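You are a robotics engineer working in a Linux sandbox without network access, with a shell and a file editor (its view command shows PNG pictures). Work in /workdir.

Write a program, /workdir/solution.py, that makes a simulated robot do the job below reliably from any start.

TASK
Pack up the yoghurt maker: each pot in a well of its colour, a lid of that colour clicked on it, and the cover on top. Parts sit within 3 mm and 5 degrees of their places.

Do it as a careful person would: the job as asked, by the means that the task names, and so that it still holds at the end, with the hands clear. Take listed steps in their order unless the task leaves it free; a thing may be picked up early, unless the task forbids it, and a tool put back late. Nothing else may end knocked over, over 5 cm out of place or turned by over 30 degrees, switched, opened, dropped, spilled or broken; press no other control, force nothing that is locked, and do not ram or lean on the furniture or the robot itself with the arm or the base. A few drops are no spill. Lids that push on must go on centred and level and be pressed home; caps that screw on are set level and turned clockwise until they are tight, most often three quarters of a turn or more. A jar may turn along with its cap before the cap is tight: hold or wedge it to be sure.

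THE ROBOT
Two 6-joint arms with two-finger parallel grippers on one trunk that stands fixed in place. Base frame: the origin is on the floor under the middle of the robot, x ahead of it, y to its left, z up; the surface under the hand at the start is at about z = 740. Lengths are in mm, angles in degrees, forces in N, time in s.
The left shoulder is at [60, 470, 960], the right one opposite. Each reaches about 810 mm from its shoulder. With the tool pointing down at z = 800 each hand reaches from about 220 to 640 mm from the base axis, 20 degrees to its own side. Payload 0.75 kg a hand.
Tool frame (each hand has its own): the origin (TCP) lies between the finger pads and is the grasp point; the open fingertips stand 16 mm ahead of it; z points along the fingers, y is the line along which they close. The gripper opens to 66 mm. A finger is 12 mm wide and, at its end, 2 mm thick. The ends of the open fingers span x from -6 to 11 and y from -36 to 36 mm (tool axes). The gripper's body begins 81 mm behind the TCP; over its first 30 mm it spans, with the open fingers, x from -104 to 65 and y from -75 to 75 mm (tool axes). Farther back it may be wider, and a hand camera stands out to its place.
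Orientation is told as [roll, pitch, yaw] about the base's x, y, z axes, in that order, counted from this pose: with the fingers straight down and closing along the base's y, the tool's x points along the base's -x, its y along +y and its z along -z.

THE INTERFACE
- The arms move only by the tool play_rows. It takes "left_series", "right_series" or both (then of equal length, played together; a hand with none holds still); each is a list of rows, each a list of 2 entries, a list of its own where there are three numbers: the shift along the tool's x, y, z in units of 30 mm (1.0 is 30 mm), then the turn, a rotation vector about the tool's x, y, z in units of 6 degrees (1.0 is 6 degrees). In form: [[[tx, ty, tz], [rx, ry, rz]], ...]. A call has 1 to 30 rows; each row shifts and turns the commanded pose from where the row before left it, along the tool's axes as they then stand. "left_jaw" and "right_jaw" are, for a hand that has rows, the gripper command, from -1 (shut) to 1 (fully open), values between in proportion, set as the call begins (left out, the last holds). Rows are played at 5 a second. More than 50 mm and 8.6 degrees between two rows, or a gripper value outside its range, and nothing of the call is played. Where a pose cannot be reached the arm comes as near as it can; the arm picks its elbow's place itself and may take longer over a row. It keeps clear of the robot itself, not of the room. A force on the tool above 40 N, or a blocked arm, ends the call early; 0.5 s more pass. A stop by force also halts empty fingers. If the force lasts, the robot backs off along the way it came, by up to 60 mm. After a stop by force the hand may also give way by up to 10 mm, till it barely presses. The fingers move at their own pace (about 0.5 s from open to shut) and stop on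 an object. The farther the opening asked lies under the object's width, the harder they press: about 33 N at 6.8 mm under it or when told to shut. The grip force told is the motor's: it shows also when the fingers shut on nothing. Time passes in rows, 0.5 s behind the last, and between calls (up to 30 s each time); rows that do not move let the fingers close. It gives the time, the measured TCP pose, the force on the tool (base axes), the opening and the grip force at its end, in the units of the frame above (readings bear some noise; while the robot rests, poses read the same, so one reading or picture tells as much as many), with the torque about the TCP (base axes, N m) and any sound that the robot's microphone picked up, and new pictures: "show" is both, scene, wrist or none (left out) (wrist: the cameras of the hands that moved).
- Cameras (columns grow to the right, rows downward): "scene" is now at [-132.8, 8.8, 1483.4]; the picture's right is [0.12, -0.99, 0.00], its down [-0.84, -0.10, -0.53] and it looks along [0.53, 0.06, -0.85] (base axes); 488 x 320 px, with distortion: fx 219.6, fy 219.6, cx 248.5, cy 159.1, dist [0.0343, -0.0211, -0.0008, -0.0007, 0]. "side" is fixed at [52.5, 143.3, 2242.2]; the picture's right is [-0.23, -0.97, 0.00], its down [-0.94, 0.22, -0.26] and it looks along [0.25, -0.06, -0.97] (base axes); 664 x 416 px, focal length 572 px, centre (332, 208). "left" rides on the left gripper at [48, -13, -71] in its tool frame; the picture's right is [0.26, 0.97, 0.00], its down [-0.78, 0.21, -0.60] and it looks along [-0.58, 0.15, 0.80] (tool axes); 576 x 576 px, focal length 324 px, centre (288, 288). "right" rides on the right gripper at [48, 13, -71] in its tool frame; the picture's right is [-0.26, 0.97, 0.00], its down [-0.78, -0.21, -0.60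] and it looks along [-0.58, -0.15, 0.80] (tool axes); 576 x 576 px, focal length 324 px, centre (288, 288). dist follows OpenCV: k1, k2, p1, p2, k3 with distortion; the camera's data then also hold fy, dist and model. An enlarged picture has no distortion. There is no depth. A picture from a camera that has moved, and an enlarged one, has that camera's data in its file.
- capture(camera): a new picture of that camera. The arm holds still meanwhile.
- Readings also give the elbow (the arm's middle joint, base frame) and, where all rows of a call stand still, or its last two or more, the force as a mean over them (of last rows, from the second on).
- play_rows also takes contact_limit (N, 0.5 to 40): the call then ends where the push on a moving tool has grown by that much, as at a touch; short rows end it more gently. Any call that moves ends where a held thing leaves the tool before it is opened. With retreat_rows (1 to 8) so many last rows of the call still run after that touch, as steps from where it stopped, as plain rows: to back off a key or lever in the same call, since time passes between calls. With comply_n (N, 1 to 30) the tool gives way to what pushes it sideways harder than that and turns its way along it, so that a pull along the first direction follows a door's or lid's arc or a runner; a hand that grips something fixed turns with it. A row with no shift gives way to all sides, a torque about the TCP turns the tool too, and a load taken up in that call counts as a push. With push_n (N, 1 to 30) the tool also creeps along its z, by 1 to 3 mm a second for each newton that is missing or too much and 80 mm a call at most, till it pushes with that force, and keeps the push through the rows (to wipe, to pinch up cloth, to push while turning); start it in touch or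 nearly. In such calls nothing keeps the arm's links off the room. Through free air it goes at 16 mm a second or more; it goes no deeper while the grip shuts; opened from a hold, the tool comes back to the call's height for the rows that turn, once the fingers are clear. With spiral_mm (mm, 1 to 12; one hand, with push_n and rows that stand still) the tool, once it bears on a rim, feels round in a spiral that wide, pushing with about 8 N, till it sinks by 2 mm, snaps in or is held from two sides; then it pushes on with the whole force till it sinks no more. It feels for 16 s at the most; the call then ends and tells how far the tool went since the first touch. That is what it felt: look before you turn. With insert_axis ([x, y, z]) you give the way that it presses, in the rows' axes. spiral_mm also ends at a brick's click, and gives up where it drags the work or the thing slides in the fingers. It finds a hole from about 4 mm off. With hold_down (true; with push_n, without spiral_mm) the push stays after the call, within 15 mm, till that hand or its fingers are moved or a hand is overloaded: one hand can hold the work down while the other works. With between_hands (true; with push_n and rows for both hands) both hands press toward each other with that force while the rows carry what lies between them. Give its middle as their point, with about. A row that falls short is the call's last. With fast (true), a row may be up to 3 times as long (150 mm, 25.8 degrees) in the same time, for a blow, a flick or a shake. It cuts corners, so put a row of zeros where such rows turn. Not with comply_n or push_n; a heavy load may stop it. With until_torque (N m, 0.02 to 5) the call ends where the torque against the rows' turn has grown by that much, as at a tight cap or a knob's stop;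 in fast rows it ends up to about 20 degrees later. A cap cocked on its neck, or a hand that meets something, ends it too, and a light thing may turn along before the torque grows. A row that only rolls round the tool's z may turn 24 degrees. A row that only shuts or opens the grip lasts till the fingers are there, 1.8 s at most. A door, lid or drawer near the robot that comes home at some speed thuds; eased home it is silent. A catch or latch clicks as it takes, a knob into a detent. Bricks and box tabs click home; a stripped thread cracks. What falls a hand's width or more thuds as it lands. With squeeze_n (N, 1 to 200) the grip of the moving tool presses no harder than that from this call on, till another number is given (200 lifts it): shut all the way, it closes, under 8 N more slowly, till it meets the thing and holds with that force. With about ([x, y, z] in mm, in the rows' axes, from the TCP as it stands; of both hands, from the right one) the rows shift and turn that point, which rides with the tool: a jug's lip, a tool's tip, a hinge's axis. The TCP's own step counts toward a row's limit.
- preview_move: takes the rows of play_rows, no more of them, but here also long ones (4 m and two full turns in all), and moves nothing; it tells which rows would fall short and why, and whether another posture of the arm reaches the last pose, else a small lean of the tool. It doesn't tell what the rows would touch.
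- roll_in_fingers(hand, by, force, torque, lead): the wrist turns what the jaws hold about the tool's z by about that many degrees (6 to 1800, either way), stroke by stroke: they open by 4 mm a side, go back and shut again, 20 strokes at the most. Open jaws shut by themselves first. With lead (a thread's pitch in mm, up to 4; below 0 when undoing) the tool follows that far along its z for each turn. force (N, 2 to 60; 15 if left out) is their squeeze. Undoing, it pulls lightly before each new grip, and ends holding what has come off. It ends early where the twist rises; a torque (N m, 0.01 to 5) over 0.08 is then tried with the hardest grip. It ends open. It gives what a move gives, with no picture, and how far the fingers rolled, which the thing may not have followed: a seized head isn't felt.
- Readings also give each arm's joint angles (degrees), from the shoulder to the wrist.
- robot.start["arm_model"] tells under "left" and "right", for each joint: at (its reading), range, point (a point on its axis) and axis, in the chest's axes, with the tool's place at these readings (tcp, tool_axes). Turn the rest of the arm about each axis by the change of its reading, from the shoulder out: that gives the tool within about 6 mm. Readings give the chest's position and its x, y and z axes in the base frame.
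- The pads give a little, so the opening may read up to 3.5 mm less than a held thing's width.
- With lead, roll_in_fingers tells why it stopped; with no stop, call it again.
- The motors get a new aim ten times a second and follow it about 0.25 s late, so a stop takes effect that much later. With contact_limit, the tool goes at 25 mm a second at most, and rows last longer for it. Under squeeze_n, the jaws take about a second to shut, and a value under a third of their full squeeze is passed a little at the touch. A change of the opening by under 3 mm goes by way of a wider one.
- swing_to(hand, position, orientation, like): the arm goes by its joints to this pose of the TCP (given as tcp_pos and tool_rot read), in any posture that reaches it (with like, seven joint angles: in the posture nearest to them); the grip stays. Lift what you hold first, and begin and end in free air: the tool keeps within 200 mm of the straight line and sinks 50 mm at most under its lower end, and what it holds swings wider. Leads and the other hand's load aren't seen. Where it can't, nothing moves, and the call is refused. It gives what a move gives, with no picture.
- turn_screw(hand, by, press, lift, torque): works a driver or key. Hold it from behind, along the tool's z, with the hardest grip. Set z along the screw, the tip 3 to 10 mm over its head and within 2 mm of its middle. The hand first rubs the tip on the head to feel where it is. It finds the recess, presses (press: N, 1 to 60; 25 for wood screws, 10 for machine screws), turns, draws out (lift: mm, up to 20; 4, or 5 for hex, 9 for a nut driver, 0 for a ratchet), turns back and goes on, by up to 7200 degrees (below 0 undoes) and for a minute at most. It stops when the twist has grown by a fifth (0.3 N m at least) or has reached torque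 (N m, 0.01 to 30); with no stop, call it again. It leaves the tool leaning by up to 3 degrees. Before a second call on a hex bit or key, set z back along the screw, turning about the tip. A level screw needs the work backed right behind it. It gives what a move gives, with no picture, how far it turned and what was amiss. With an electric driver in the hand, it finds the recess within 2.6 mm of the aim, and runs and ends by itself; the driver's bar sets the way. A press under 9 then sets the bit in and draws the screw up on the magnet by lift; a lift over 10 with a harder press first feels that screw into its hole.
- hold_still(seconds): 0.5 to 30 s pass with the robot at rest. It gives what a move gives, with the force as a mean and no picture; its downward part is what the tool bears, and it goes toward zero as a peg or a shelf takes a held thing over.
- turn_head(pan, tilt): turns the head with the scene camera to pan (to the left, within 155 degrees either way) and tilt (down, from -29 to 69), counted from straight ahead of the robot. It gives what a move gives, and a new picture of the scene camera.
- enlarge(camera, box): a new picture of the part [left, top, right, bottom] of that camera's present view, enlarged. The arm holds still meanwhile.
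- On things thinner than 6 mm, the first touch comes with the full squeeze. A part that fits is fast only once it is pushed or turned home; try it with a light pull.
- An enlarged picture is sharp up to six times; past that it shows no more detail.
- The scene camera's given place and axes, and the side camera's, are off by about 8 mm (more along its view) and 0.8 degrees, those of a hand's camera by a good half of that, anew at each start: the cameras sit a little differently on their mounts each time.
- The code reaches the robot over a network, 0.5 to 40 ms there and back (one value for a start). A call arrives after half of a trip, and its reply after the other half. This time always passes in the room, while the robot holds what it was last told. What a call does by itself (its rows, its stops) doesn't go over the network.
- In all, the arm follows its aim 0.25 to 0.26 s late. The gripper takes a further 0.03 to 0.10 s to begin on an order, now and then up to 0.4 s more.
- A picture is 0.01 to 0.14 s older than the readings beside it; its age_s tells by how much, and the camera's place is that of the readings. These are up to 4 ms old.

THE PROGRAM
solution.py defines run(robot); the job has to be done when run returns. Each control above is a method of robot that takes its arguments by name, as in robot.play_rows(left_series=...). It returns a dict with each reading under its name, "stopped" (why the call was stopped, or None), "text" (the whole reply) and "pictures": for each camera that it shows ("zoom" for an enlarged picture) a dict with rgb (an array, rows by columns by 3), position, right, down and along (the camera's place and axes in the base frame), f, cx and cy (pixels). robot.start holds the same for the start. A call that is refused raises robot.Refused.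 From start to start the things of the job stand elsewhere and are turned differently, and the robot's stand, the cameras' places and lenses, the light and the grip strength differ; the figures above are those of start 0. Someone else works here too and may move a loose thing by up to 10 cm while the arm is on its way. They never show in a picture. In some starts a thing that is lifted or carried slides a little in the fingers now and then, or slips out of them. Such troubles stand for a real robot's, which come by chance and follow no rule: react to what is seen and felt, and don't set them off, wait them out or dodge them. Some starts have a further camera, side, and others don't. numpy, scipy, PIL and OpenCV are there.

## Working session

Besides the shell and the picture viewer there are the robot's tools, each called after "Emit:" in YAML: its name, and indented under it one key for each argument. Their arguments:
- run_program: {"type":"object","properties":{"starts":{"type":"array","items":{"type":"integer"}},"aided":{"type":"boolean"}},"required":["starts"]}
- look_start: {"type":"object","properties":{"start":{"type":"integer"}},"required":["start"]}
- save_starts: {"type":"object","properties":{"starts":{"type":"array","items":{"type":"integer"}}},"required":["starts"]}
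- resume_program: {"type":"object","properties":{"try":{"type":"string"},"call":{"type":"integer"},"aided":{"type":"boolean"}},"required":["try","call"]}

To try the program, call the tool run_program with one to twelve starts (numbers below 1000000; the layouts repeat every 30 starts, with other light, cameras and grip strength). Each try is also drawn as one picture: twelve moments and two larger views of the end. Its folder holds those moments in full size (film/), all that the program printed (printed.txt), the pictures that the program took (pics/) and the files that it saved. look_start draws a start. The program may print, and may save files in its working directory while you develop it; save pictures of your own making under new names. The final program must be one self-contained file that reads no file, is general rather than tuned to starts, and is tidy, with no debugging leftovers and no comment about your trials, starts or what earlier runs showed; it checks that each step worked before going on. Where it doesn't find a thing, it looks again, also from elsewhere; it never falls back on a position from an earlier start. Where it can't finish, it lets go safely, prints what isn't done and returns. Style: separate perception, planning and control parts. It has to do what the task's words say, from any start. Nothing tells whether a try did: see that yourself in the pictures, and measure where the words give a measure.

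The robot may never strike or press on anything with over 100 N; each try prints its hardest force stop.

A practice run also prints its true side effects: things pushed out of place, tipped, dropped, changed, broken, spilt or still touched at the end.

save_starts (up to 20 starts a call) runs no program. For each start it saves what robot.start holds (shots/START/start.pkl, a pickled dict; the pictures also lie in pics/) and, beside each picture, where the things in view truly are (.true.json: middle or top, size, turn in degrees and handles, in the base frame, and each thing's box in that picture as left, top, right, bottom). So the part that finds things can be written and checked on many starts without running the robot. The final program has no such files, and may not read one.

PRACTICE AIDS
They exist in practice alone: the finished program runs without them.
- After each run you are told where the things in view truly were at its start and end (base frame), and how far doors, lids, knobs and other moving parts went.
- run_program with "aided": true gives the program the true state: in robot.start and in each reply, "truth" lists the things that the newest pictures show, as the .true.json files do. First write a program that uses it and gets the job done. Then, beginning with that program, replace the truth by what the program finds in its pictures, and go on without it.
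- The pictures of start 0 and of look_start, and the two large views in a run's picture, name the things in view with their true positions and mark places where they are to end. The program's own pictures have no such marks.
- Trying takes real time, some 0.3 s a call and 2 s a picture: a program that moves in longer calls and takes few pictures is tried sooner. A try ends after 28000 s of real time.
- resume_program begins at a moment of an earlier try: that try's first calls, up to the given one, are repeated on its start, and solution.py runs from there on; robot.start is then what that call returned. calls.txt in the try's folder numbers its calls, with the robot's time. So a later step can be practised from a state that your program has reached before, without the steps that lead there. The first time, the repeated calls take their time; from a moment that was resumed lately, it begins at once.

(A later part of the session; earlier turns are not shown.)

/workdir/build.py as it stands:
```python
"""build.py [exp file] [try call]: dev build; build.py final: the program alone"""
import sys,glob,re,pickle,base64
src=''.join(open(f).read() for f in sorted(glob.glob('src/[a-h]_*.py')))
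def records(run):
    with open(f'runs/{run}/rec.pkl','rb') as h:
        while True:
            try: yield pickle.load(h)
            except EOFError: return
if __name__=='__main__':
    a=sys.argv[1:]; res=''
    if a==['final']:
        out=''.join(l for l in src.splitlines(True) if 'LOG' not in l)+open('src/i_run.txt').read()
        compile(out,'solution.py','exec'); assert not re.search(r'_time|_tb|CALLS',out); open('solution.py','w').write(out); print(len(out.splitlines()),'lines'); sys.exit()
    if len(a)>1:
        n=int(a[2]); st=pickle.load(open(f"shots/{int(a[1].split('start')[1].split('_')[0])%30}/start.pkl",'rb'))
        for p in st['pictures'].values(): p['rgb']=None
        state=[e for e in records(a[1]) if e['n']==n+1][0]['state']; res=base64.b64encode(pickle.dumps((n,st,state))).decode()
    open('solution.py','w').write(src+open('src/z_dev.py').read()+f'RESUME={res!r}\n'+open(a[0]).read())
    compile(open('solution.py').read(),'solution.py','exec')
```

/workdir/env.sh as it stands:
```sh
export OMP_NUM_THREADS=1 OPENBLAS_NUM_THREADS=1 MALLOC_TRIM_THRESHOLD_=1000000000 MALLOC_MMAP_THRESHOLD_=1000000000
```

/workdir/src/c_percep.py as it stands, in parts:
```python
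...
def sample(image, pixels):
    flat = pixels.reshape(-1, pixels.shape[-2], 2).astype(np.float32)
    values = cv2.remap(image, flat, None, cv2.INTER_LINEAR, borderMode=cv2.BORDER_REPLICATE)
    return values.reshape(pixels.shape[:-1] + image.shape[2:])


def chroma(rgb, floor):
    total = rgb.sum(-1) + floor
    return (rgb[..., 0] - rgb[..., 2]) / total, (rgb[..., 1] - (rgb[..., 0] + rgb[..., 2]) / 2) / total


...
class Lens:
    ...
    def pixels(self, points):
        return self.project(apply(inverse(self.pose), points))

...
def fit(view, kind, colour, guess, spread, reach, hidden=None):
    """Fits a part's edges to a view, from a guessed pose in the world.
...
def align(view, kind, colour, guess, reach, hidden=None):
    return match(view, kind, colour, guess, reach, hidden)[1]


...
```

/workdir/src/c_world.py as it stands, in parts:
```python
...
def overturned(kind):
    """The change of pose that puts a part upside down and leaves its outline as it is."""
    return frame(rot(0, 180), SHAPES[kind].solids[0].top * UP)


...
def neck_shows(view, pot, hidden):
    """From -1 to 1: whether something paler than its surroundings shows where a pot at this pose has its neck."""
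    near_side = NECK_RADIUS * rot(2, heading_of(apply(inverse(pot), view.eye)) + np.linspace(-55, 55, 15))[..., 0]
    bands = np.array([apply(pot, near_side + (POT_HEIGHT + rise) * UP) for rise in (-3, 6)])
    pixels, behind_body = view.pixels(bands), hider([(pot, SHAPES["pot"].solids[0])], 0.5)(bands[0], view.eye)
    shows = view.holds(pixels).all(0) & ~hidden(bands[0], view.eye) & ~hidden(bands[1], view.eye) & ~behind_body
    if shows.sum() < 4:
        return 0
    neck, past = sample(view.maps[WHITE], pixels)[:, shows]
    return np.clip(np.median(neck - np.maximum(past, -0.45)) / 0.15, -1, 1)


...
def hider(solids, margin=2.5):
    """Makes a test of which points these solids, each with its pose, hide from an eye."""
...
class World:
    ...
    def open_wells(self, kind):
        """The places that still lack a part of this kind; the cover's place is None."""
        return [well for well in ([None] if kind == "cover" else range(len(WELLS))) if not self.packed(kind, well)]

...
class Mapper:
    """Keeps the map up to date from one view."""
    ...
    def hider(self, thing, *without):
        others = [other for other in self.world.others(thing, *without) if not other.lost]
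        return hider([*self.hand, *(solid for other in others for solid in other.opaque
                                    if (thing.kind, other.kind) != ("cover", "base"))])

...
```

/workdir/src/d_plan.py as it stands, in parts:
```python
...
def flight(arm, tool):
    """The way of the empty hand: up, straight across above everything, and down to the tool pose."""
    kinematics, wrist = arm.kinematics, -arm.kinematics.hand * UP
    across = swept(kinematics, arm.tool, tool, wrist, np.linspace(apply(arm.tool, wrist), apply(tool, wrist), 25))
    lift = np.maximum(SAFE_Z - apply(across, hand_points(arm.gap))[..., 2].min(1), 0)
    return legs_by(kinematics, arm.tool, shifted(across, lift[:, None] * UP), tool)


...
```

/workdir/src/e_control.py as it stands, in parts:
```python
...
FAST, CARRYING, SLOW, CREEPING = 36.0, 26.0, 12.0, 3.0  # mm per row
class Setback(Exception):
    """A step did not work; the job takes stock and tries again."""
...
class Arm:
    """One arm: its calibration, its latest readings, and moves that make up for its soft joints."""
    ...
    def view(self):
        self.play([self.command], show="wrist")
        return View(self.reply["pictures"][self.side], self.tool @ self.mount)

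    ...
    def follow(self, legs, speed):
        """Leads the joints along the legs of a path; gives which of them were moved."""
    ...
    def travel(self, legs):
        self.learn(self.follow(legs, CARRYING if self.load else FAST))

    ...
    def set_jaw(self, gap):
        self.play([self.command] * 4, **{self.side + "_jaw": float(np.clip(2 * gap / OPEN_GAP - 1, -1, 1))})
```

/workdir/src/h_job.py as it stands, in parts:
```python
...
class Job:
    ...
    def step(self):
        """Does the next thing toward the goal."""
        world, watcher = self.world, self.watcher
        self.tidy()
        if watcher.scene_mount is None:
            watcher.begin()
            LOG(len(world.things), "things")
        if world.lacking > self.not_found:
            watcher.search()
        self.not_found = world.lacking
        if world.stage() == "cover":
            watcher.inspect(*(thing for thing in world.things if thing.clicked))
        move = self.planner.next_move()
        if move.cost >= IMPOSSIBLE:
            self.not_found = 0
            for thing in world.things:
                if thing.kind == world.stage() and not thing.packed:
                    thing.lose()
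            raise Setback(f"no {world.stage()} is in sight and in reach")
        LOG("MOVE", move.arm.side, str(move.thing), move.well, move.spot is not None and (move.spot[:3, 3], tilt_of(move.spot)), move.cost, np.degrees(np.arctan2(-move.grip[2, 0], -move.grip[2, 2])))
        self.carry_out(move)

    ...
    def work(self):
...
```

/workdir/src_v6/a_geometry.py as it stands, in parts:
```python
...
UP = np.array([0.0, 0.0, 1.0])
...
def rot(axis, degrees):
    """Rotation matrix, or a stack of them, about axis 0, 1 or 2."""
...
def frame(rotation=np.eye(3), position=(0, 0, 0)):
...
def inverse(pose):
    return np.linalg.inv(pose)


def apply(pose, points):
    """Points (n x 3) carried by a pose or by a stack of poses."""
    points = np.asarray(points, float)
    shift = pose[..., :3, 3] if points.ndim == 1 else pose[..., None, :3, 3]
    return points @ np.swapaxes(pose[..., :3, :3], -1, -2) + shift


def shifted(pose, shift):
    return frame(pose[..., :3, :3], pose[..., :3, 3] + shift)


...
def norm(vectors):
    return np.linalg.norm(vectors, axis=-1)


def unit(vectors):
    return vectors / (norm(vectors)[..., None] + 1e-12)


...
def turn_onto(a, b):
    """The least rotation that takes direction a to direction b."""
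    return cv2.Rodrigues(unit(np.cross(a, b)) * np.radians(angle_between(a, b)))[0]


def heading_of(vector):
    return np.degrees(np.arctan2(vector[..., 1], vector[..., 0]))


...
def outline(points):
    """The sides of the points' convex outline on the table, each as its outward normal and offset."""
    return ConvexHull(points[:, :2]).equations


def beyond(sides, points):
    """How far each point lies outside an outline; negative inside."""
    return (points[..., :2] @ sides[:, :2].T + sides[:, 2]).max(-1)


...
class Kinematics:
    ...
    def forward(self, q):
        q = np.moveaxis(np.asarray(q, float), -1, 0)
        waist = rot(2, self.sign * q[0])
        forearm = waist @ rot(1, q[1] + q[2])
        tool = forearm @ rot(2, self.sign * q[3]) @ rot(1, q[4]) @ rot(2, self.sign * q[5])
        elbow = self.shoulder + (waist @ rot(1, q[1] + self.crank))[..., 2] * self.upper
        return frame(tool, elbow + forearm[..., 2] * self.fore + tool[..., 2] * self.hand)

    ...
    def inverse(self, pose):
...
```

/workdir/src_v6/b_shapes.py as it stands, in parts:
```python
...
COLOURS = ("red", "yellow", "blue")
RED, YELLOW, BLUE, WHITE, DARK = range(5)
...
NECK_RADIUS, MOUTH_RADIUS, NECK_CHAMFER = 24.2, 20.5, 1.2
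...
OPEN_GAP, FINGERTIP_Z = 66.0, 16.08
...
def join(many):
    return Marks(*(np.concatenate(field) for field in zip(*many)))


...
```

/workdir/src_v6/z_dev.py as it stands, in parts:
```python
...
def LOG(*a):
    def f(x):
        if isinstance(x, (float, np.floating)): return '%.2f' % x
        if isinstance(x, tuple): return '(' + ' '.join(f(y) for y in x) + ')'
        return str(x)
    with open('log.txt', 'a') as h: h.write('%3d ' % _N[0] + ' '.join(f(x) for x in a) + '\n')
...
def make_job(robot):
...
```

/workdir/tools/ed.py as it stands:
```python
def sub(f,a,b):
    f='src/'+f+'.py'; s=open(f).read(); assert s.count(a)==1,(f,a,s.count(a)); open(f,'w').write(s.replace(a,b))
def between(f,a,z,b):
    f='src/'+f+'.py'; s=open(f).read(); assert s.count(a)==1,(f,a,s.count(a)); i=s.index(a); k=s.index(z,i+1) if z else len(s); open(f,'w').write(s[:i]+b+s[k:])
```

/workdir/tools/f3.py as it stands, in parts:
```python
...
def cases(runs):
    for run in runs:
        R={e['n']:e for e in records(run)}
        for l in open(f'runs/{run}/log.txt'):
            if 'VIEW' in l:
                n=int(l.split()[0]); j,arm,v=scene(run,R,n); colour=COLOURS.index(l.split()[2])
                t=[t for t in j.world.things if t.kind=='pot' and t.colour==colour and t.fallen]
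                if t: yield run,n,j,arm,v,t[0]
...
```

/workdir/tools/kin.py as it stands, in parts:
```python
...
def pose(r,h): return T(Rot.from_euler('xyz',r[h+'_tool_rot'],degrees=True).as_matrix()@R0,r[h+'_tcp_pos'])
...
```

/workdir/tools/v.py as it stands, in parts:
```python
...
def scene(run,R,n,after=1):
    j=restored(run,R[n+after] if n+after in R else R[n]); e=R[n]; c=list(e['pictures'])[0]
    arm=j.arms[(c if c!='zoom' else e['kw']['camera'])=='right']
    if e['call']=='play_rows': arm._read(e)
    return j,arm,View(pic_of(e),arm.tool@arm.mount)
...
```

```bash
cd /workdir && . ./env.sh && cat > tools/g4.py <<'E'
exec(open('tools/f3.py').read().split("if __name__=='__main__':\n")[0])
def extra():
    for run,ns,m,z in (('043_start3',(126,304,308),[525,228,809],[.8,-.4,.45]),('043_start10',(129,211),[386,239,771],[-.99,.16,0])):
        R={e['n']:e for e in records(run)}
        for n in ns:
            j,arm,v=scene(run,R,n,0); t=[t for t in j.world.things if t.lost][0]; z=unit(np.array(z)); t.pose=frame(turn_onto(UP,z),m-34.5*z); yield run,n,j,arm,v,t
import itertools
for run,n,j,arm,v,t in itertools.chain(extra(),cases([f[5:] for f in sorted(glob.glob('runs/042_*'))])):
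    end=unit(v.eye-t.middle)@t.pose[:3,2]
    if not -.5<end<.25: continue
    hid=Mapper(j.world,v,.004,arm.solids).hider(t); out=[]
    for g in (t.pose,t.pose@overturned('pot')):
        s=fit(v,'pot',t.colour,align(v,'pot',t.colour,g,8,hid),[5,5,1,10,10,5],4,hid); pot=s.pose
        ns=NECK_RADIUS*rot(2,heading_of(apply(inverse(pot),v.eye))+np.linspace(-55,55,15))[...,0]
        px=v.pixels(np.array([apply(pot,ns+(69+r)*UP) for r in (-3,6)])); W=np.median(sample(v.maps[WHITE],px),1); C=np.median(chroma(sample(v.image,px),.12),2)
        out.append('sup %.2f neck %5.2f W %s warm %s green %s'%(s.support,neck_shows(v,pot,hid),W,(C[0]*100).round(),(C[1]*100).round()))
    print(run[9:],n,COLOURS[t.colour][0],'%5.2f'%end,' | '.join(out))
E
python tools/g4.py
```

```text
3 126 r  0.13 sup 0.65 neck  0.53 W [-0.05 -0.04] warm [3. 1.] green [1. 0.] | sup 0.44 neck -0.47 W [-0.04  0.02] warm [-0. -1.] green [-0. -0.]
3 304 r  0.19 sup 0.73 neck  0.40 W [-0.   -0.06] warm [3. 1.] green [0. 0.] | sup 0.50 neck  0.82 W [-0.15 -0.56] warm [-0.  9.] green [-0. -0.]
3 308 r  0.17 sup 0.69 neck  0.21 W [-0.01 -0.05] warm [3. 1.] green [0. 0.] | sup 0.51 neck  0.66 W [-0.14 -0.6 ] warm [-0. 10.] green [-0. -0.]
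10 129 b -0.14 sup 0.79 neck  1.00 W [ 0.16 -0.25] warm [1. 2.] green [0. 1.] | sup 0.78 neck -1.00 W [-0.67 -0.35] warm [-1. -4.] green [7. 6.]
10 211 b  0.17 sup 0.79 neck  1.00 W [ 0.17 -0.21] warm [-0.  1.] green [0. 1.] | sup 0.76 neck -0.28 W [-0.39 -0.35] warm [-5. -5.] green [7. 6.]
1 103 r  0.18 sup 0.71 neck  1.00 W [-0.03 -0.47] warm [ 3. -5.] green [0. 7.] | sup 0.80 neck -1.00 W [-0.75 -0.57] warm [ 1. -2.] green [12.  9.]
1 105 r -0.06 sup 0.81 neck  1.00 W [-0.04 -0.3 ] warm [ 3. -4.] green [1. 6.] | sup 0.80 neck -1.00 W [-1.12 -0.86] warm [11.  5.] green [17. 13.]
1 116 y  0.10 sup 0.88 neck  1.00 W [ 0.09 -0.37] warm [ 2. -6.] green [1. 8.] | sup 0.50 neck -1.00 W [-0.69 -0.36] warm [3. 0.] green [16.  9.]
1 118 y -0.30 sup 0.93 neck  1.00 W [ 0.06 -0.32] warm [ 2. -6.] green [1. 7.] | sup 0.40 neck -1.00 W [-1.   -1.11] warm [41. 16.] green [13. 18.]
1 122 y  0.15 sup 0.80 neck  1.00 W [ 0.04 -0.47] warm [ 2. -4.] green [ 1. 10.] | sup 0.69 neck -1.00 W [-0.89 -0.34] warm [7. 3.] green [14.  2.]
1 126 b  0.21 sup 0.75 neck  1.00 W [ 0.   -0.36] warm [ 2. -5.] green [0. 6.] | sup 0.68 neck -1.00 W [-0.93 -0.66] warm [ 4. -2.] green [16. 12.]
1 132 b -0.14 sup 0.85 neck  1.00 W [ 0.02 -0.25] warm [ 2. -4.] green [1. 5.] | sup 0.66 neck -1.00 W [-1.02 -0.66] warm [ 3. -2.] green [19. 12.]
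1 134 b -0.43 sup 0.67 neck  1.00 W [-0.08 -0.24] warm [ 3. -4.] green [1. 5.] | sup 0.25 neck -1.00 W [-0.94 -1.41] warm [-30. -31.] green [4. 6.]
12 108 r -0.14 sup 0.76 neck  1.00 W [ 0.01 -0.41] warm [ 2. -4.] green [0. 6.] | sup 0.68 neck -0.14 W [-0.13 -0.1 ] warm [0. 0.] green [0. 0.]
12 116 r -0.14 sup 0.70 neck  1.00 W [-0.06 -0.49] warm [ 3. -3.] green [1. 6.] | sup 0.65 neck -0.14 W [-0.09 -0.07] warm [0. 0.] green [0. 0.]
12 118 y -0.00 sup 0.95 neck  1.00 W [ 0.09 -0.27] warm [ 2. -5.] green [1. 6.] | sup 1.00 neck -1.00 W [-1.02 -0.81] warm [-9. -7.] green [19.  6.]
12 120 y -0.31 sup 0.90 neck  1.00 W [ 0.03 -0.28] warm [ 2. -5.] green [1. 5.] | sup 0.48 neck -1.00 W [-0.86 -1.28] warm [25. -2.] green [11. 23.]
12 128 y  0.24 sup 0.78 neck  1.00 W [ 0.03 -0.49] warm [ 3. -6.] green [1. 7.] | sup 0.77 neck -1.00 W [-0.98 -0.96] warm [-37. -40.] green [3. 1.]
12 134 b -0.40 sup 0.76 neck  0.34 W [-0.   -0.09] warm [2. 1.] green [0. 0.] | sup 0.17 neck -1.00 W [-0.8 -0.6] warm [-27.  -7.] green [5. 8.]
12 142 b -0.26 sup 0.70 neck  0.34 W [-0.   -0.08] warm [3. 1.] green [0. 0.] | sup 0.62 neck -0.98 W [-0.56 -0.44] warm [-6. -6.] green [7. 6.]
4 108 r -0.08 sup 0.87 neck  1.00 W [-0.1  -0.55] warm [ 4. -3.] green [0. 6.] | sup 0.81 neck -0.43 W [-0.4  -0.33] warm [-6. -6.] green [6. 5.]
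4 112 r -0.40 sup 0.93 neck -0.41 W [-0.17 -0.11] warm [5. 1.] green [1. 0.] | sup 0.17 neck -1.00 W [-0.63 -0.51] warm [23. -6.] green [-4.  6.]
4 114 r -0.17 sup 0.85 neck  1.00 W [-0.21 -0.5 ] warm [4. 3.] green [1. 2.] | sup 0.67 neck -0.69 W [-0.44 -0.34] warm [-7. -7.] green [6. 6.]
4 116 r  0.18 sup 0.81 neck  1.00 W [ 0.08 -1.24] warm [ 2. -0.] green [ 1. 23.] | sup 0.94 neck  0.00 W [-0.93 -0.95] warm [10. 10.] green [3. 3.]
4 118 r -0.36 sup 0.68 neck -0.24 W [-0.26 -0.22] warm [6. 3.] green [1. 0.] | sup 0.18 neck -0.18 W [-0.46 -0.45] warm [12. -5.] green [-1.  6.]
4 120 y  0.11 sup 0.86 neck  1.00 W [-0.04 -1.04] warm [3. 0.] green [ 1. 16.] | sup 0.88 neck -0.34 W [-0.09 -0.03] warm [-1. -0.] green [0. 0.]
4 124 y -0.34 sup 0.92 neck  1.00 W [-0.17 -0.56] warm [ 4. -4.] green [1. 7.] | sup 0.72 neck -0.83 W [-0.42 -0.3 ] warm [18. -5.] green [6. 4.]
4 126 y -0.34 sup 0.88 neck  1.00 W [-0.07 -0.33] warm [ 3. -5.] green [1. 5.] | sup 0.68 neck -0.64 W [-0.38 -0.24] warm [15. -1.] green [5. 0.]
4 128 y -0.27 sup 0.85 neck  1.00 W [-0.05 -0.3 ] warm [ 3. -6.] green [1. 5.] | sup 0.61 neck -1.00 W [-0.55 -0.23] warm [-5. -0.] green [5. 0.]
4 130 y -0.17 sup 0.97 neck  1.00 W [-0.11 -0.54] warm [ 3. -5.] green [1. 6.] | sup 0.83 neck -0.56 W [-0.33 -0.11] warm [-5. -1.] green [4. 0.]
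7 96 r  0.13 sup 0.74 neck  0.72 W [ 0.05 -0.07] warm [2. 1.] green [0. 0.] | sup 0.87 neck -1.00 W [-0.29 -0.1 ] warm [3. 2.] green [0. 0.]
7 98 r -0.28 sup 0.66 neck  0.00 W [-1.56 -1.53] warm [23. 21.] green [3. 2.] | sup 0.65 neck -1.00 W [-0.59 -0.38] warm [13.  4.] green [0. 0.]
7 100 r  0.18 sup 0.90 neck  1.00 W [ 0.06 -0.13] warm [2. 0.] green [0. 0.] | sup 0.81 neck -0.70 W [-0.21 -0.12] warm [2. 2.] green [0. 0.]
7 106 r  0.21 sup 0.71 neck  1.00 W [ 0.06 -0.1 ] warm [2. 1.] green [0. 0.] | sup 0.82 neck -0.54 W [-0.15 -0.06] warm [1. 1.] green [0. 0.]
7 108 y -0.08 sup 0.91 neck  1.00 W [ 0.02 -0.35] warm [ 2. -5.] green [1. 6.] | sup 0.86 neck -0.28 W [-0.37 -0.32] warm [-5. -5.] green [5. 5.]
7 110 y -0.16 sup 0.91 neck  1.00 W [-0.07 -0.36] warm [ 4. -5.] green [1. 6.] | sup 0.80 neck -0.33 W [-0.37 -0.32] warm [-5. -4.] green [5. 5.]
7 112 y  0.17 sup 0.91 neck  1.00 W [ 0.05 -0.8 ] warm [ 1. -4.] green [ 0. 12.] | sup 0.75 neck -0.20 W [-0.41 -0.38] warm [-6. -5.] green [5. 6.]
7 118 y -0.07 sup 0.96 neck  1.00 W [ 0.08 -0.31] warm [ 2. -6.] green [1. 6.] | sup 0.84 neck -0.26 W [-0.34 -0.3 ] warm [-6. -6.] green [6. 5.]
7 120 b  0.00 sup 0.91 neck  1.00 W [-0.03 -0.77] warm [ 2. -5.] green [1. 9.] | sup 0.86 neck -0.39 W [-0.4  -0.34] warm [-6. -6.] green [6. 6.]
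7 124 b -0.31 sup 0.89 neck  1.00 W [-0.03 -0.34] warm [3. 3.] green [1. 2.] | sup 0.53 neck -1.00 W [-0.64 -0.41] warm [-16.  -6.] green [6. 7.]
7 126 b -0.05 sup 0.81 neck  1.00 W [-0.07 -0.68] warm [2. 4.] green [1. 4.] | sup 0.73 neck -0.34 W [-0.41 -0.34] warm [-6. -6.] green [7. 6.]
7 130 b -0.37 sup 0.81 neck  0.00 W [-0.16 -1.27] warm [4. 4.] green [1. 1.] | sup 0.17 neck -1.00 W [-0.64 -0.63] warm [-26.  -7.] green [2. 9.]
```

```bash
cd /workdir && . ./env.sh && python - <<'E'
exec(open('tools/ed.py').read())
sub('c_world','''    return np.clip(np.median(neck - np.maximum(past, -0.45)) / 0.15, -1, 1)
''','''    creamy = 0.5 + 7.5 * neck + 50 * chroma(sample(view.image, pixels)[0, shows], 0.12)[0]
    return np.clip(min(np.median(neck - np.maximum(past, -0.45)) / 0.15, np.median(creamy)), -1, 1)
''')
sub('c_world','whether something paler than its surroundings shows where a pot at this pose has its neck','whether a cream band, paler than its surroundings, shows where a pot at this pose has its neck')
E
python tools/g4.py | awk '{split($0,a,"neck"); split(a[2],b," "); split(a[3],c," "); printf "%s/%s ", b[1], c[1]}'; echo
cat > sc6.py <<'E'
DROP_KIND, DROPS, LEAST_HEIGHT = 'pot', 4, 55
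def run(robot):
    global MOST_SETBACKS_IN_A_ROW
    MOST_SETBACKS_IN_A_ROW = 6
    j=make_job(robot); w=j.world; rng=np.random.default_rng(int(robot.start['left_tcp_pos'][0]*10)+int(robot.start['pictures']['left']['rgb'].sum())); travel=Arm.travel
    when=set(rng.choice(6,DROPS,replace=False).tolist())
    def dropping(arm,legs):
        n=sum(t.packed and t.kind==DROP_KIND for t in w.things)
        if arm.load and arm.load.kind==DROP_KIND and n in when:
            feet=(arm.kinematics.forward(legs[1])@inverse(arm.grip))[:,:3,3]; high=np.where((feet[:,2]>740+LEAST_HEIGHT)&(beyond(outline(w.base.points),feet)<30)&(norm((feet-feet[-1])[:,:2])>8))[0]; high=high[high>1]
            if len(high):
                when.discard(n); k=rng.choice(high); arm.follow([legs[0],legs[1][:k+1]],CARRYING); arm.set_jaw(OPEN_GAP)
                LOG('DROPPED',str(arm.load),feet[k]); arm.follow(flight(arm,shifted(arm.tool,45*UP)),FAST); arm.set_jaw(0); raise Setback('staged drop')
        travel(arm,legs)
    Arm.travel=dropping
    j.undone=lambda: w.base is None or w.open_wells(DROP_KIND)
    try: j.work()
    except Exception: LOG(_tb.format_exc()); print('CRASH')
E
python - <<'E'
exec(open('tools/ed.py').read())
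sub('h_job','move.cost, np.degrees','move.cost, move.gap, np.degrees')
E
python build.py sc6.py
```

```text
0.53/-0.47 0.40/-0.83 0.21/-0.82 1.00/-1.00 1.00/-1.00 1.00/-1.00 1.00/-1.00 1.00/-1.00 1.00/-1.00 1.00/-1.00 1.00/-1.00 1.00/-1.00 1.00/-1.00 1.00/-0.21 1.00/-0.14 1.00/-1.00 1.00/-1.00 1.00/-1.00 0.34/-1.00 0.34/-1.00 1.00/-1.00 -0.41/-1.00 1.00/-1.00 1.00/0.00 -0.24/-0.18 1.00/-0.40 1.00/-0.83 1.00/-0.64 1.00/-1.00 1.00/-1.00 0.72/-1.00 0.00/-1.00 1.00/-0.70 1.00/-0.54 1.00/-1.00 1.00/-1.00 1.00/-1.00 1.00/-1.00 1.00/-1.00 1.00/-1.00 1.00/-1.00 0.00/-1.00 
```

Emit:
run_program:
  starts: [3,8,10,15,18,21,22,27]

```text
start 3: the program ran to its end; ended at 1884 s after 734 calls; force stops 0; side effects: none; picture: runs/046_start3/film.png
truly, at the start (base frame, mm): yoghurt maker base middle [473.0, 229.0, 767.0], turned -88.0 degrees; yoghurt pot middle [724.0, -116.0, 774.0], turned 141.0 degrees; yoghurt pot middle [603.0, -214.0, 779.0], turned 136.0 degrees; yoghurt pot middle [321.0, -227.0, 774.0], turned 71.0 degrees; yoghurt pot middle [462.0, -105.0, 782.0], turned 166.0 degrees; yoghurt pot middle [622.0, -29.0, 774.0], turned -65.0 degrees; yoghurt pot middle [447.0, -226.0, 778.0], turned 15.0 degrees; clear cover middle [504.0, 565.0, 790.0], turned 83.0 degrees; pot lid middle [309.0, 441.0, 756.0], turned 88.0 degrees; pot lid middle [323.0, 72.0, 755.0], turned 175.0 degrees; pot lid middle [355.0, 538.0, 756.0], turned 174.0 degrees; pot lid middle [376.0, -9.0, 756.0], turned 93.0 degrees; pot lid middle [364.0, -107.0, 756.0], turned 23.0 degrees; pot lid middle [313.0, 179.0, 748.0], turned 151.0 degrees; parts board middle [449.0, -60.0, 744.0], turned -90.0 degrees; yoghurt maker leaflet middle [779.0, 230.0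, 873.0], turned -90.0 degrees
truly, at the end (base frame, mm): yoghurt maker base middle [473.0, 229.0, 767.0], turned -88.0 degrees; yoghurt pot middle [431.0, 298.0, 796.0], turned -107.0 degrees; yoghurt pot middle [514.0, 161.0, 796.0], turned -157.0 degrees; yoghurt pot middle [508.0, 301.0, 796.0], turned -155.0 degrees; yoghurt pot middle [436.0, 157.0, 796.0], turned 152.0 degrees; yoghurt pot middle [512.0, 231.0, 796.0], turned -56.0 degrees; yoghurt pot middle [394.0, 34.0, 782.0], turned -165.0 degrees; clear cover middle [504.0, 565.0, 790.0], turned 83.0 degrees; pot lid middle [309.0, 441.0, 756.0], turned 88.0 degrees; pot lid middle [322.0, 72.0, 755.0], turned 175.0 degrees; pot lid middle [355.0, 538.0, 756.0], turned 174.0 degrees; pot lid middle [363.0, -37.0, 756.0], turned 96.0 degrees; pot lid middle [363.0, -107.0, 756.0], turned 23.0 degrees; pot lid middle [313.0, 179.0, 748.0], turned 151.0 degrees; parts board middle [449.0, 520.0, 744.0], turned -90.0 degrees
Setback: staged drop.
Setback: the yellow pot is not where it was.
Setback: staged drop.
Setback: the yellow pot is not where it was.
Setback: staged drop.
Setback: the yellow pot is not where it was.
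Setback: the yellow pot is not where it was.
Setback: no pot is in sight and in reach.
Setback: no pot is in sight and in reach.
Setback: no pot is in sight and in reach.
Setback: no pot is in sight and in reach.
Setback: no pot is in sight and in reach.
Setback: no pot is in sight and in reach.

start 8: the program ran to its end; ended at 674 s after 378 calls; force stops 0; side effects: none; picture: runs/046_start8/film.png
truly, at the start (base frame, mm): yoghurt maker base middle [519.0, 230.0, 767.0], turned -90.0 degrees; yoghurt pot middle [520.0, 25.0, 782.0], turned 64.0 degrees; yoghurt pot middle [375.0, -266.0, 774.0], turned -17.0 degrees; yoghurt pot middle [531.0, -262.0, 774.0], turned 142.0 degrees; yoghurt pot middle [607.0, -79.0, 782.0], turned 92.0 degrees; yoghurt pot middle [643.0, 27.0, 782.0], turned -84.0 degrees; yoghurt pot middle [380.0, 94.0, 780.0], turned 161.0 degrees; clear cover middle [620.0, 573.0, 788.0], turned -89.0 degrees; pot lid middle [536.0, 815.0, 748.0], turned 118.0 degrees; pot lid middle [361.0, 235.0, 748.0], turned -109.0 degrees; pot lid middle [366.0, 599.0, 756.0], turned 9.0 degrees; pot lid middle [517.0, -80.0, 756.0], turned 133.0 degrees; pot lid middle [371.0, -142.0, 756.0], turned 37.0 degrees; pot lid middle [388.0, 439.0, 756.0], turned -46.0 degrees; parts board middle [499.0, -60.0, 744.0], turned -90.0 degrees
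truly, at the end (base frame, mm): yoghurt maker base middle [519.0, 230.0, 767.0], turned -90.0 degrees; yoghurt pot middle [558.0, 229.0, 796.0], turned -161.0 degrees; yoghurt pot middle [480.0, 231.0, 796.0], turned -175.0 degrees; yoghurt pot middle [558.0, 300.0, 796.0], turned 78.0 degrees; yoghurt pot middle [479.0, 160.0, 796.0], turned -162.0 degrees; yoghurt pot middle [479.0, 300.0, 796.0], turned -61.0 degrees; yoghurt pot middle [559.0, 160.0, 796.0], turned 138.0 degrees; clear cover middle [620.0, 573.0, 788.0], turned -89.0 degrees; pot lid middle [536.0, 815.0, 748.0], turned 118.0 degrees; pot lid middle [361.0, 235.0, 748.0], turned -109.0 degrees; pot lid middle [366.0, 599.0, 756.0], turned 9.0 degrees; pot lid middle [517.0, -80.0, 756.0], turned 133.0 degrees; pot lid middle [371.0, -142.0, 756.0], turned 37.0 degrees; pot lid middle [388.0, 439.0, 756.0], turned -46.0 degrees
Setback: staged drop.
Setback: staged drop.
Setback: staged drop.
Setback: staged drop.

start 10: the program ran to its end; ended at 556 s after 316 calls; force stops 0; side effects: none; picture: runs/046_start10/film.png
truly, at the start (base frame, mm): yoghurt maker base middle [471.0, 386.0, 767.0], turned -89.0 degrees; yoghurt pot middle [688.0, 70.0, 774.0], turned 161.0 degrees; yoghurt pot middle [455.0, -23.0, 782.0], turned 128.0 degrees; yoghurt pot middle [611.0, 170.0, 779.0], turned -5.0 degrees; yoghurt pot middle [361.0, -6.0, 782.0], turned 103.0 degrees; yoghurt pot middle [610.0, 75.0, 780.0], turned 105.0 degrees; yoghurt pot middle [456.0, 66.0, 782.0], turned -104.0 degrees; clear cover middle [558.0, 714.0, 790.0], turned -173.0 degrees; pot lid middle [344.0, 670.0, 756.0], turned -90.0 degrees; pot lid middle [321.0, 288.0, 748.0], turned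 -21.0 degrees; pot lid middle [344.0, 762.0, 756.0], turned -90.0 degrees; pot lid middle [374.0, 181.0, 756.0], turned 166.0 degrees; pot lid middle [357.0, -160.0, 748.0], turned 103.0 degrees; pot lid middle [391.0, 898.0, 748.0], turned -10.0 degrees; parts board middle [449.0, 90.0, 744.0], turned -90.0 degrees; parts board middle [449.0, 670.0, 744.0], turned -90.0 degrees
truly, at the end (base frame, mm): yoghurt maker base middle [471.0, 386.0, 767.0], turned -89.0 degrees; yoghurt pot middle [432.0, 456.0, 796.0], turned -161.0 degrees; yoghurt pot middle [510.0, 317.0, 796.0], turned 161.0 degrees; yoghurt pot middle [433.0, 315.0, 796.0], turned 56.0 degrees; yoghurt pot middle [510.0, 457.0, 796.0], turned 113.0 degrees; yoghurt pot middle [511.0, 386.0, 796.0], turned 32.0 degrees; yoghurt pot middle [433.0, 386.0, 796.0], turned 108.0 degrees; clear cover middle [558.0, 714.0, 790.0], turned -173.0 degrees; pot lid middle [344.0, 670.0, 756.0], turned -90.0 degrees; pot lid middle [321.0, 288.0, 748.0], turned -21.0 degrees; pot lid middle [344.0, 762.0, 756.0], turned -90.0 degrees; pot lid middle [337.0, 162.0, 756.0], turned 149.0 degrees; pot lid middle [357.0, -160.0, 748.0], turned 103.0 degrees; pot lid middle [391.0, 898.0, 748.0], turned -10.0 degrees
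Setback: staged drop.
Setback: staged drop.
Setback: staged drop.
Setback: the yellow pot is not where it was.
Setback: staged drop.

start 15: the program ran to its end; ended at 677 s after 376 calls; force stops 0; side effects: none; picture: runs/046_start15/film.png
truly, at the start (base frame, mm): yoghurt maker base middle [581.0, 225.0, 767.0], turned -93.0 degrees; yoghurt pot middle [695.0, -98.0, 774.0], turned -148.0 degrees; yoghurt pot middle [525.0, 34.0, 782.0], turned -115.0 degrees; yoghurt pot middle [508.0, -158.0, 782.0], turned 27.0 degrees; yoghurt pot middle [594.0, -152.0, 782.0], turned -90.0 degrees; yoghurt pot middle [377.0, 155.0, 774.0], turned -153.0 degrees; yoghurt pot middle [420.0, -191.0, 782.0], turned -110.0 degrees; clear cover middle [607.0, 582.0, 789.0], turned -94.0 degrees; pot lid middle [379.0, 304.0, 748.0], turned -67.0 degrees; pot lid middle [441.0, 38.0, 756.0], turned -108.0 degrees; pot lid middle [385.0, 616.0, 756.0], turned 115.0 degrees; pot lid middle [428.0, -72.0, 756.0], turned -110.0 degrees; pot lid middle [679.0, -266.0, 748.0], turned 139.0 degrees; pot lid middle [401.0, 516.0, 756.0], turned -166.0 degrees; parts board middle [499.0, -60.0, 744.0], turned -90.0 degrees
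truly, at the end (base frame, mm): yoghurt maker base middle [581.0, 225.0, 767.0], turned -93.0 degrees; yoghurt pot middle [546.0, 298.0, 796.0], turned 97.0 degrees; yoghurt pot middle [543.0, 227.0, 796.0], turned 7.0 degrees; yoghurt pot middle [538.0, 158.0, 796.0], turned 54.0 degrees; yoghurt pot middle [625.0, 292.0, 796.0], turned 150.0 degrees; yoghurt pot middle [621.0, 222.0, 796.0], turned -176.0 degrees; yoghurt pot middle [616.0, 153.0, 796.0], turned -21.0 degrees; clear cover middle [607.0, 582.0, 789.0], turned -94.0 degrees; pot lid middle [339.0, 337.0, 748.0], turned -84.0 degrees; pot lid middle [441.0, 38.0, 756.0], turned -108.0 degrees; pot lid middle [385.0, 616.0, 756.0], turned 115.0 degrees; pot lid middle [428.0, -72.0, 756.0], turned -110.0 degrees; pot lid middle [679.0, -266.0, 748.0], turned 139.0 degrees; pot lid middle [401.0, 516.0, 756.0], turned -166.0 degrees
Setback: staged drop.
Setback: staged drop.
Setback: staged drop.
Setback: staged drop.

start 18: the program ran to its end; ended at 583 s after 313 calls; force stops 0; side effects: none; picture: runs/046_start18/film.png
truly, at the start (base frame, mm): yoghurt maker base middle [519.0, 230.0, 767.0], turned -90.0 degrees; yoghurt pot middle [624.0, 21.0, 782.0], turned -172.0 degrees; yoghurt pot middle [638.0, -59.0, 780.0], turned -4.0 degrees; yoghurt pot middle [665.0, 155.0, 774.0], turned 107.0 degrees; yoghurt pot middle [642.0, -192.0, 779.0], turned 119.0 degrees; yoghurt pot middle [348.0, 180.0, 774.0], turned 82.0 degrees; yoghurt pot middle [524.0, -6.0, 782.0], turned 112.0 degrees; clear cover middle [579.0, 613.0, 789.0], turned 19.0 degrees; pot lid middle [374.0, 518.0, 756.0], turned 145.0 degrees; pot lid middle [356.0, 88.0, 754.0], turned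 -121.0 degrees; pot lid middle [398.0, 421.0, 756.0], turned -139.0 degrees; pot lid middle [409.0, -62.0, 756.0], turned -26.0 degrees; pot lid middle [381.0, -201.0, 754.0], turned 101.0 degrees; pot lid middle [668.0, 265.0, 748.0], turned -102.0 degrees; parts board middle [481.0, -50.0, 744.0], turned -91.0 degrees
truly, at the end (base frame, mm): yoghurt maker base middle [519.0, 230.0, 767.0], turned -90.0 degrees; yoghurt pot middle [481.0, 300.0, 796.0], turned 84.0 degrees; yoghurt pot middle [481.0, 230.0, 796.0], turned 22.0 degrees; yoghurt pot middle [481.0, 161.0, 796.0], turned -96.0 degrees; yoghurt pot middle [559.0, 301.0, 796.0], turned 153.0 degrees; yoghurt pot middle [558.0, 230.0, 796.0], turned 59.0 degrees; yoghurt pot middle [559.0, 160.0, 796.0], turned 126.0 degrees; clear cover middle [579.0, 613.0, 789.0], turned 19.0 degrees; pot lid middle [374.0, 518.0, 756.0], turned 145.0 degrees; pot lid middle [352.0, 92.0, 753.0], turned -121.0 degrees; pot lid middle [398.0, 421.0, 756.0], turned -139.0 degrees; pot lid middle [409.0, -62.0, 756.0], turned -26.0 degrees; pot lid middle [381.0, -201.0, 754.0], turned 101.0 degrees; pot lid middle [668.0, 265.0, 748.0], turned -102.0 degrees
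Setback: staged drop.
Setback: staged drop.
Setback: staged drop.
Setback: the yellow pot is not where it was.
Setback: staged drop.

start 21: the program ran to its end; ended at 660 s after 369 calls; force stops 0; side effects: none; picture: runs/046_start21/film.png
truly, at the start (base frame, mm): yoghurt maker base middle [519.0, 130.0, 767.0], turned -90.0 degrees; yoghurt pot middle [499.0, -252.0, 782.0], turned -90.0 degrees; yoghurt pot middle [762.0, -260.0, 774.0], turned 66.0 degrees; yoghurt pot middle [599.0, -381.0, 774.0], turned -43.0 degrees; yoghurt pot middle [594.0, -252.0, 782.0], turned -90.0 degrees; yoghurt pot middle [368.0, -115.0, 782.0], turned 165.0 degrees; yoghurt pot middle [687.0, -160.0, 774.0], turned 61.0 degrees; clear cover middle [550.0, 412.0, 790.0], turned -91.0 degrees; pot lid middle [403.0, 316.0, 756.0], turned 82.0 degrees; pot lid middle [492.0, -85.0, 756.0], turned -174.0 degrees; pot lid middle [397.0, 480.0, 756.0], turned -178.0 degrees; pot lid middle [531.0, -163.0, 756.0], turned 175.0 degrees; pot lid middle [381.0, -316.0, 753.0], turned 176.0 degrees; pot lid middle [365.0, 93.0, 748.0], turned -65.0 degrees; parts board middle [499.0, -160.0, 744.0], turned -90.0 degrees; parts board middle [502.0, 413.0, 744.0], turned -91.0 degrees
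truly, at the end (base frame, mm): yoghurt maker base middle [519.0, 130.0, 767.0], turned -90.0 degrees; yoghurt pot middle [479.0, 200.0, 796.0], turned -165.0 degrees; yoghurt pot middle [480.0, 131.0, 796.0], turned 76.0 degrees; yoghurt pot middle [559.0, 201.0, 796.0], turned -123.0 degrees; yoghurt pot middle [480.0, 60.0, 796.0], turned -61.0 degrees; yoghurt pot middle [559.0, 130.0, 796.0], turned -158.0 degrees; yoghurt pot middle [557.0, 60.0, 796.0], turned 2.0 degrees; clear cover middle [550.0, 412.0, 790.0], turned -91.0 degrees; pot lid middle [403.0, 316.0, 756.0], turned 82.0 degrees; pot lid middle [492.0, -85.0, 756.0], turned -174.0 degrees; pot lid middle [397.0, 480.0, 756.0], turned -178.0 degrees; pot lid middle [531.0, -163.0, 756.0], turned 175.0 degrees; pot lid middle [381.0, -316.0, 753.0], turned 176.0 degrees; pot lid middle [365.0, 93.0, 748.0], turned -65.0 degrees
Setback: staged drop.
Setback: staged drop.
Setback: staged drop.
Setback: staged drop.

start 22: the program ran to its end; ended at 745 s after 401 calls; force stops 0; side effects: none; picture: runs/046_start22/film.png
truly, at the start (base frame, mm): yoghurt maker base middle [469.0, 180.0, 767.0], turned -90.0 degrees; yoghurt pot middle [698.0, -166.0, 774.0], turned -41.0 degrees; yoghurt pot middle [638.0, 0.0, 774.0], turned -93.0 degrees; yoghurt pot middle [444.0, -82.0, 782.0], turned 180.0 degrees; yoghurt pot middle [616.0, -364.0, 774.0], turned 119.0 degrees; yoghurt pot middle [616.0, 133.0, 774.0], turned 162.0 degrees; yoghurt pot middle [423.0, -332.0, 774.0], turned 12.0 degrees; clear cover middle [555.0, 549.0, 788.0], turned 6.0 degrees; pot lid middle [316.0, 523.0, 756.0], turned 159.0 degrees; pot lid middle [329.0, -94.0, 756.0], turned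 -118.0 degrees; pot lid middle [344.0, 708.0, 748.0], turned 137.0 degrees; pot lid middle [317.0, 207.0, 748.0], turned 83.0 degrees; pot lid middle [593.0, -91.0, 755.0], turned -21.0 degrees; pot lid middle [319.0, 295.0, 748.0], turned -50.0 degrees; parts board middle [443.0, -105.0, 744.0], turned -89.0 degrees; parts board middle [449.0, 470.0, 744.0], turned -90.0 degrees
truly, at the end (base frame, mm): yoghurt maker base middle [469.0, 180.0, 767.0], turned -90.0 degrees; yoghurt pot middle [509.0, 180.0, 796.0], turned -81.0 degrees; yoghurt pot middle [430.0, 179.0, 796.0], turned 14.0 degrees; yoghurt pot middle [430.0, 110.0, 796.0], turned -150.0 degrees; yoghurt pot middle [509.0, 250.0, 796.0], turned 178.0 degrees; yoghurt pot middle [430.0, 251.0, 796.0], turned 11.0 degrees; yoghurt pot middle [508.0, 110.0, 796.0], turned 83.0 degrees; clear cover middle [556.0, 549.0, 788.0], turned 6.0 degrees; pot lid middle [316.0, 523.0, 756.0], turned 159.0 degrees; pot lid middle [329.0, -94.0, 756.0], turned -118.0 degrees; pot lid middle [344.0, 708.0, 748.0], turned 137.0 degrees; pot lid middle [317.0, 207.0, 748.0], turned 83.0 degrees; pot lid middle [593.0, -91.0, 755.0], turned -21.0 degrees; pot lid middle [319.0, 295.0, 748.0], turned -50.0 degrees; parts board middle [449.0, 470.0, 744.0], turned -90.0 degrees
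Setback: staged drop.
Setback: staged drop.
Setback: staged drop.
Setback: staged drop.
Setback: the left hand has come down on something.
Setback: the left hand has come down on something.
Setback: the left hand has come down on something.

start 27: the program ran to its end; ended at 658 s after 360 calls; force stops 0; side effects: none; picture: runs/046_start27/film.png
truly, at the start (base frame, mm): yoghurt maker base middle [351.0, 161.0, 767.0], turned 3.0 degrees; yoghurt pot middle [545.0, 13.0, 774.0], turned 42.0 degrees; yoghurt pot middle [483.0, -286.0, 782.0], turned -88.0 degrees; yoghurt pot middle [562.0, 135.0, 774.0], turned 86.0 degrees; yoghurt pot middle [383.0, -249.0, 782.0], turned -1.0 degrees; yoghurt pot middle [627.0, -294.0, 774.0], turned 109.0 degrees; yoghurt pot middle [673.0, -188.0, 774.0], turned -77.0 degrees; clear cover middle [447.0, 420.0, 790.0], turned -90.0 degrees; pot lid middle [547.0, 229.0, 748.0], turned -141.0 degrees; pot lid middle [325.0, -152.0, 756.0], turned 62.0 degrees; pot lid middle [294.0, 512.0, 756.0], turned -90.0 degrees; pot lid middle [445.0, -449.0, 748.0], turned 74.0 degrees; pot lid middle [444.0, -60.0, 756.0], turned -93.0 degrees; pot lid middle [278.0, 629.0, 748.0], turned 95.0 degrees; parts board middle [383.0, -147.0, 744.0], turned -93.0 degrees; parts board middle [399.0, 420.0, 744.0], turned -90.0 degrees
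truly, at the end (base frame, mm): yoghurt maker base middle [351.0, 161.0, 767.0], turned 3.0 degrees; yoghurt pot middle [283.0, 118.0, 796.0], turned 49.0 degrees; yoghurt pot middle [354.0, 122.0, 796.0], turned -49.0 degrees; yoghurt pot middle [423.0, 124.0, 796.0], turned 76.0 degrees; yoghurt pot middle [280.0, 196.0, 796.0], turned 129.0 degrees; yoghurt pot middle [350.0, 200.0, 796.0], turned 72.0 degrees; yoghurt pot middle [420.0, 203.0, 796.0], turned 72.0 degrees; clear cover middle [447.0, 420.0, 790.0], turned -90.0 degrees; pot lid middle [547.0, 229.0, 748.0], turned -141.0 degrees; pot lid middle [325.0, -153.0, 756.0], turned 62.0 degrees; pot lid middle [294.0, 512.0, 756.0], turned -90.0 degrees; pot lid middle [445.0, -449.0, 748.0], turned 74.0 degrees; pot lid middle [444.0, -61.0, 756.0], turned -92.0 degrees; pot lid middle [278.0, 629.0, 748.0], turned 95.0 degrees; parts board middle [399.0, 420.0, 744.0], turned -90.0 degrees
Setback: staged drop.
Setback: staged drop.
Setback: staged drop.
Setback: staged drop.
Setback: the left arm was stopped: stopped in row 12 (left hand): the held thing left the tool; the commanded pose is now the measured one.
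```

```bash
cd /workdir && python build.py final && ./D 046 | grep -v " look " | cut -c1-110
```

```text
2374 lines
== 046_start10
 49 DROPPED yellow pot [498.07 256.99 819.34]
 56 MOVE left yellow pot 0 False 1.22 66.00 15.00
 79 MOVE left red pot 1 False 6.78 66.00 40.00
138 DROPPED blue pot [411.26 243.97 819.8 ]
145 MOVE left blue pot None ([460.  80. 748.] 0.00) 9.32 66.00 50.00
150 MOVE left blue pot None ([460.  80. 748.] 0.00) 9.00 66.00 50.00
220 DROPPED yellow pot [426.22 288.18 854.99]
227 MOVE left yellow pot 4 False 3.96 66.00 -20.00
229 SETBACK the yellow pot is not where it was
233 MOVE left red pot None ([500. 150. 748.] 0.00) 11.19 66.00 50.00
289 DROPPED red pot [437.98 385.68 854.43]
296 MOVE left red pot 5 False 0.47 66.00 -0.00
316 END []
== 046_start15
 56 DROPPED yellow pot [561.35  86.6  819.32]
 65 MOVE right yellow pot None ([490. -30. 748.] 0.00) 8.70 66.00 15.00
 87 MOVE left yellow pot 0 False 2.13 66.00 25.00
122 DROPPED red pot [545.88 222.11 819.73]
129 MOVE left red pot 1 False 1.16 66.00 15.00
148 MOVE right blue pot None ([490. -20. 748.] 0.00) 7.45 66.00 20.00
179 DROPPED blue pot [548.59 279.48 818.69]
186 MOVE left blue pot 2 False 2.84 66.00 15.00
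208 MOVE right blue pot None ([490. -20. 748.] 0.00) 7.26 66.00 15.00
325 DROPPED red pot [468.27 275.09 819.5 ]
332 MOVE left red pot None ([410. 230. 740.] 0.00) 8.80 66.00 -55.00
351 MOVE left red pot 5 False 0.42 66.00 -0.00
376 END []
== 046_start18
 71 DROPPED red pot [456.08 201.   819.03]
 78 MOVE left red pot 1 False 0.45 66.00 -0.00
 98 MOVE right blue pot None ([430.  40. 748.] 0.00) 7.20 66.00 35.00
136 DROPPED blue pot [482.44 123.31 818.43]
143 MOVE left blue pot 2 False 0.55 66.00 -0.00
165 MOVE left blue pot 3 False 10.69 66.00 30.00
175 DROPPED blue pot [524.28 164.76 855.19]
182 MOVE left blue pot 3 False 3.25 66.00 20.00
202 MOVE left yellow pot None ([455.6  54.4 775. ] 90.00) 9.71 66.00 118.00
204 SETBACK the yellow pot is not where it was
237 DROPPED yellow pot [485.96 131.19 853.72]
246 MOVE left yellow pot None ([430.  30. 748.] 0.00) 8.86 66.00 -55.00
265 MOVE left yellow pot 4 False 0.54 66.00 7.00
313 END []
== 046_start21
 72 DROPPED yellow pot [413.13 159.39 819.3 ]
 79 MOVE left yellow pot None ([370. 190. 740.] 0.00) 14.03 66.00 -55.00
 99 MOVE left yellow pot 0 False 2.43 66.00 20.00
131 DROPPED red pot [498.07 101.44 819.29]
138 MOVE left red pot 1 False 1.05 66.00 15.00
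159 MOVE right blue pot 3 False 3.32 66.00 30.00
210 DROPPED blue pot [456.75 138.3  819.28]
219 MOVE left blue pot 2 False 6.00 66.00 40.00
240 MOVE right yellow pot None ([380. 180. 740.] 0.00) 8.41 66.00 50.00
319 DROPPED red pot [423.73 184.39 819.  ]
326 MOVE left red pot None ([370. 190. 740.] 0.00) 8.93 66.00 -55.00
346 MOVE left red pot 5 False 0.39 66.00 -0.00
369 END []
== 046_start22
 67 DROPPED yellow pot [457.29  63.27 819.49]
 74 MOVE left yellow pot 0 False 0.58 66.00 7.00
 98 MOVE left red pot 1 False 1.81 66.00 20.00
108 DROPPED red pot [562.49 179.76 819.82]
115 MOVE right red pot None ([340. -10. 748.] 0.00) 8.02 66.00 40.00
135 MOVE left red pot 1 False 0.40 66.00 -0.00
169 DROPPED blue pot [438.04  59.86 819.24]
176 MOVE left blue pot 3 False 0.55 66.00 -0.00
196 MOVE right blue pot None ([380. -10. 748.] 0.00) 6.82 66.00 25.00
226 DROPPED blue pot [387.25 179.87 820.24]
233 MOVE left blue pot 2 False 0.44 66.00 -0.00
254 MOVE right yellow pot None ([430. -20. 748.] 0.00) 11.26 66.00 52.50
307 SETBACK the left hand has come down on something
321 SETBACK the left hand has come down on something
334 SETBACK the left hand has come down on something
401 END []
== 046_start27
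118 DROPPED yellow pot [426.08 113.13 856.  ]
125 MOVE left yellow pot 0 False 0.38 66.00 -0.00
148 MOVE right red pot 5 False 2.15 66.00 20.00
158 DROPPED red pot [310.14  70.88 819.6 ]
166 MOVE left red pot 5 False 3.34 66.00 25.00
187 MOVE right red pot None ([350. -40. 748.] 0.00) 8.61 66.00 -55.00
199 DROPPED red pot [403.46  64.53 835.21]
207 MOVE right red pot None ([300. -40. 748.] 0.00) 8.58 66.00 -45.00
229 MOVE left red pot 1 False 0.41 66.00 -0.00
281 DROPPED blue pot [318.16  59.79 839.73]
300 MOVE right blue pot None ([300. -40. 748.] 0.00) 9.65 66.00 60.00
322 MOVE left blue pot 2 False 0.42 66.00 -0.00
333 SETBACK the left arm was stopped: stopped in row 12 (left hand): the held thing left the tool; the command
360 END []
== 046_start3
 76 DROPPED yellow pot [510.07 116.15 819.98]
 85 MOVE left yellow pot None ([504.4  54.4 775. ] 90.00) 12.10 66.00 90.00
 87 SETBACK the yellow pot is not where it was
 91 MOVE left yellow pot 0 False 0.44 66.00 -0.00
209 DROPPED blue pot [509.97 191.99 856.02]
216 MOVE left blue pot 2 False 0.43 66.00 -0.00
236 MOVE right yellow pot None ([480.  30. 748.] 0.00) 8.01 66.00 -30.00
268 SETBACK the yellow pot is not where it was
282 DROPPED yellow pot [435.77 120.36 851.59]
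305 MOVE left yellow pot 4 False 0.90 66.00 -0.00
307 SETBACK the yellow pot is not where it was
313 MOVE left yellow pot 4 False 0.46 66.00 -0.00
315 SETBACK the yellow pot is not where it was
421 SETBACK no pot is in sight and in reach
483 SETBACK no pot is in sight and in reach
545 SETBACK no pot is in sight and in reach
607 SETBACK no pot is in sight and in reach
669 SETBACK no pot is in sight and in reach
731 SETBACK no pot is in sight and in reach
734 END [4]
== 046_start8
 79 DROPPED red pot [486.35  92.5  818.81]
 86 MOVE right red pot None ([420. -10. 748.] 0.00) 8.98 66.00 -55.00
107 MOVE left red pot 1 False 1.01 66.00 15.00
163 DROPPED blue pot [473.96  85.69 818.88]
172 MOVE right blue pot None ([400. -50. 748.] 0.00) 6.96 66.00 -10.00
192 MOVE left blue pot 2 False 1.19 66.00 15.00
291 DROPPED yellow pot [470.21 233.03 818.96]
298 MOVE left yellow pot 4 False 9.28 66.00 40.00
318 MOVE left red pot None ([430.  10. 748.] 0.00) 9.01 66.00 45.00
349 DROPPED red pot [439.83 290.64 818.45]
356 MOVE left red pot 5 False 0.51 66.00 -0.00
378 END []
```

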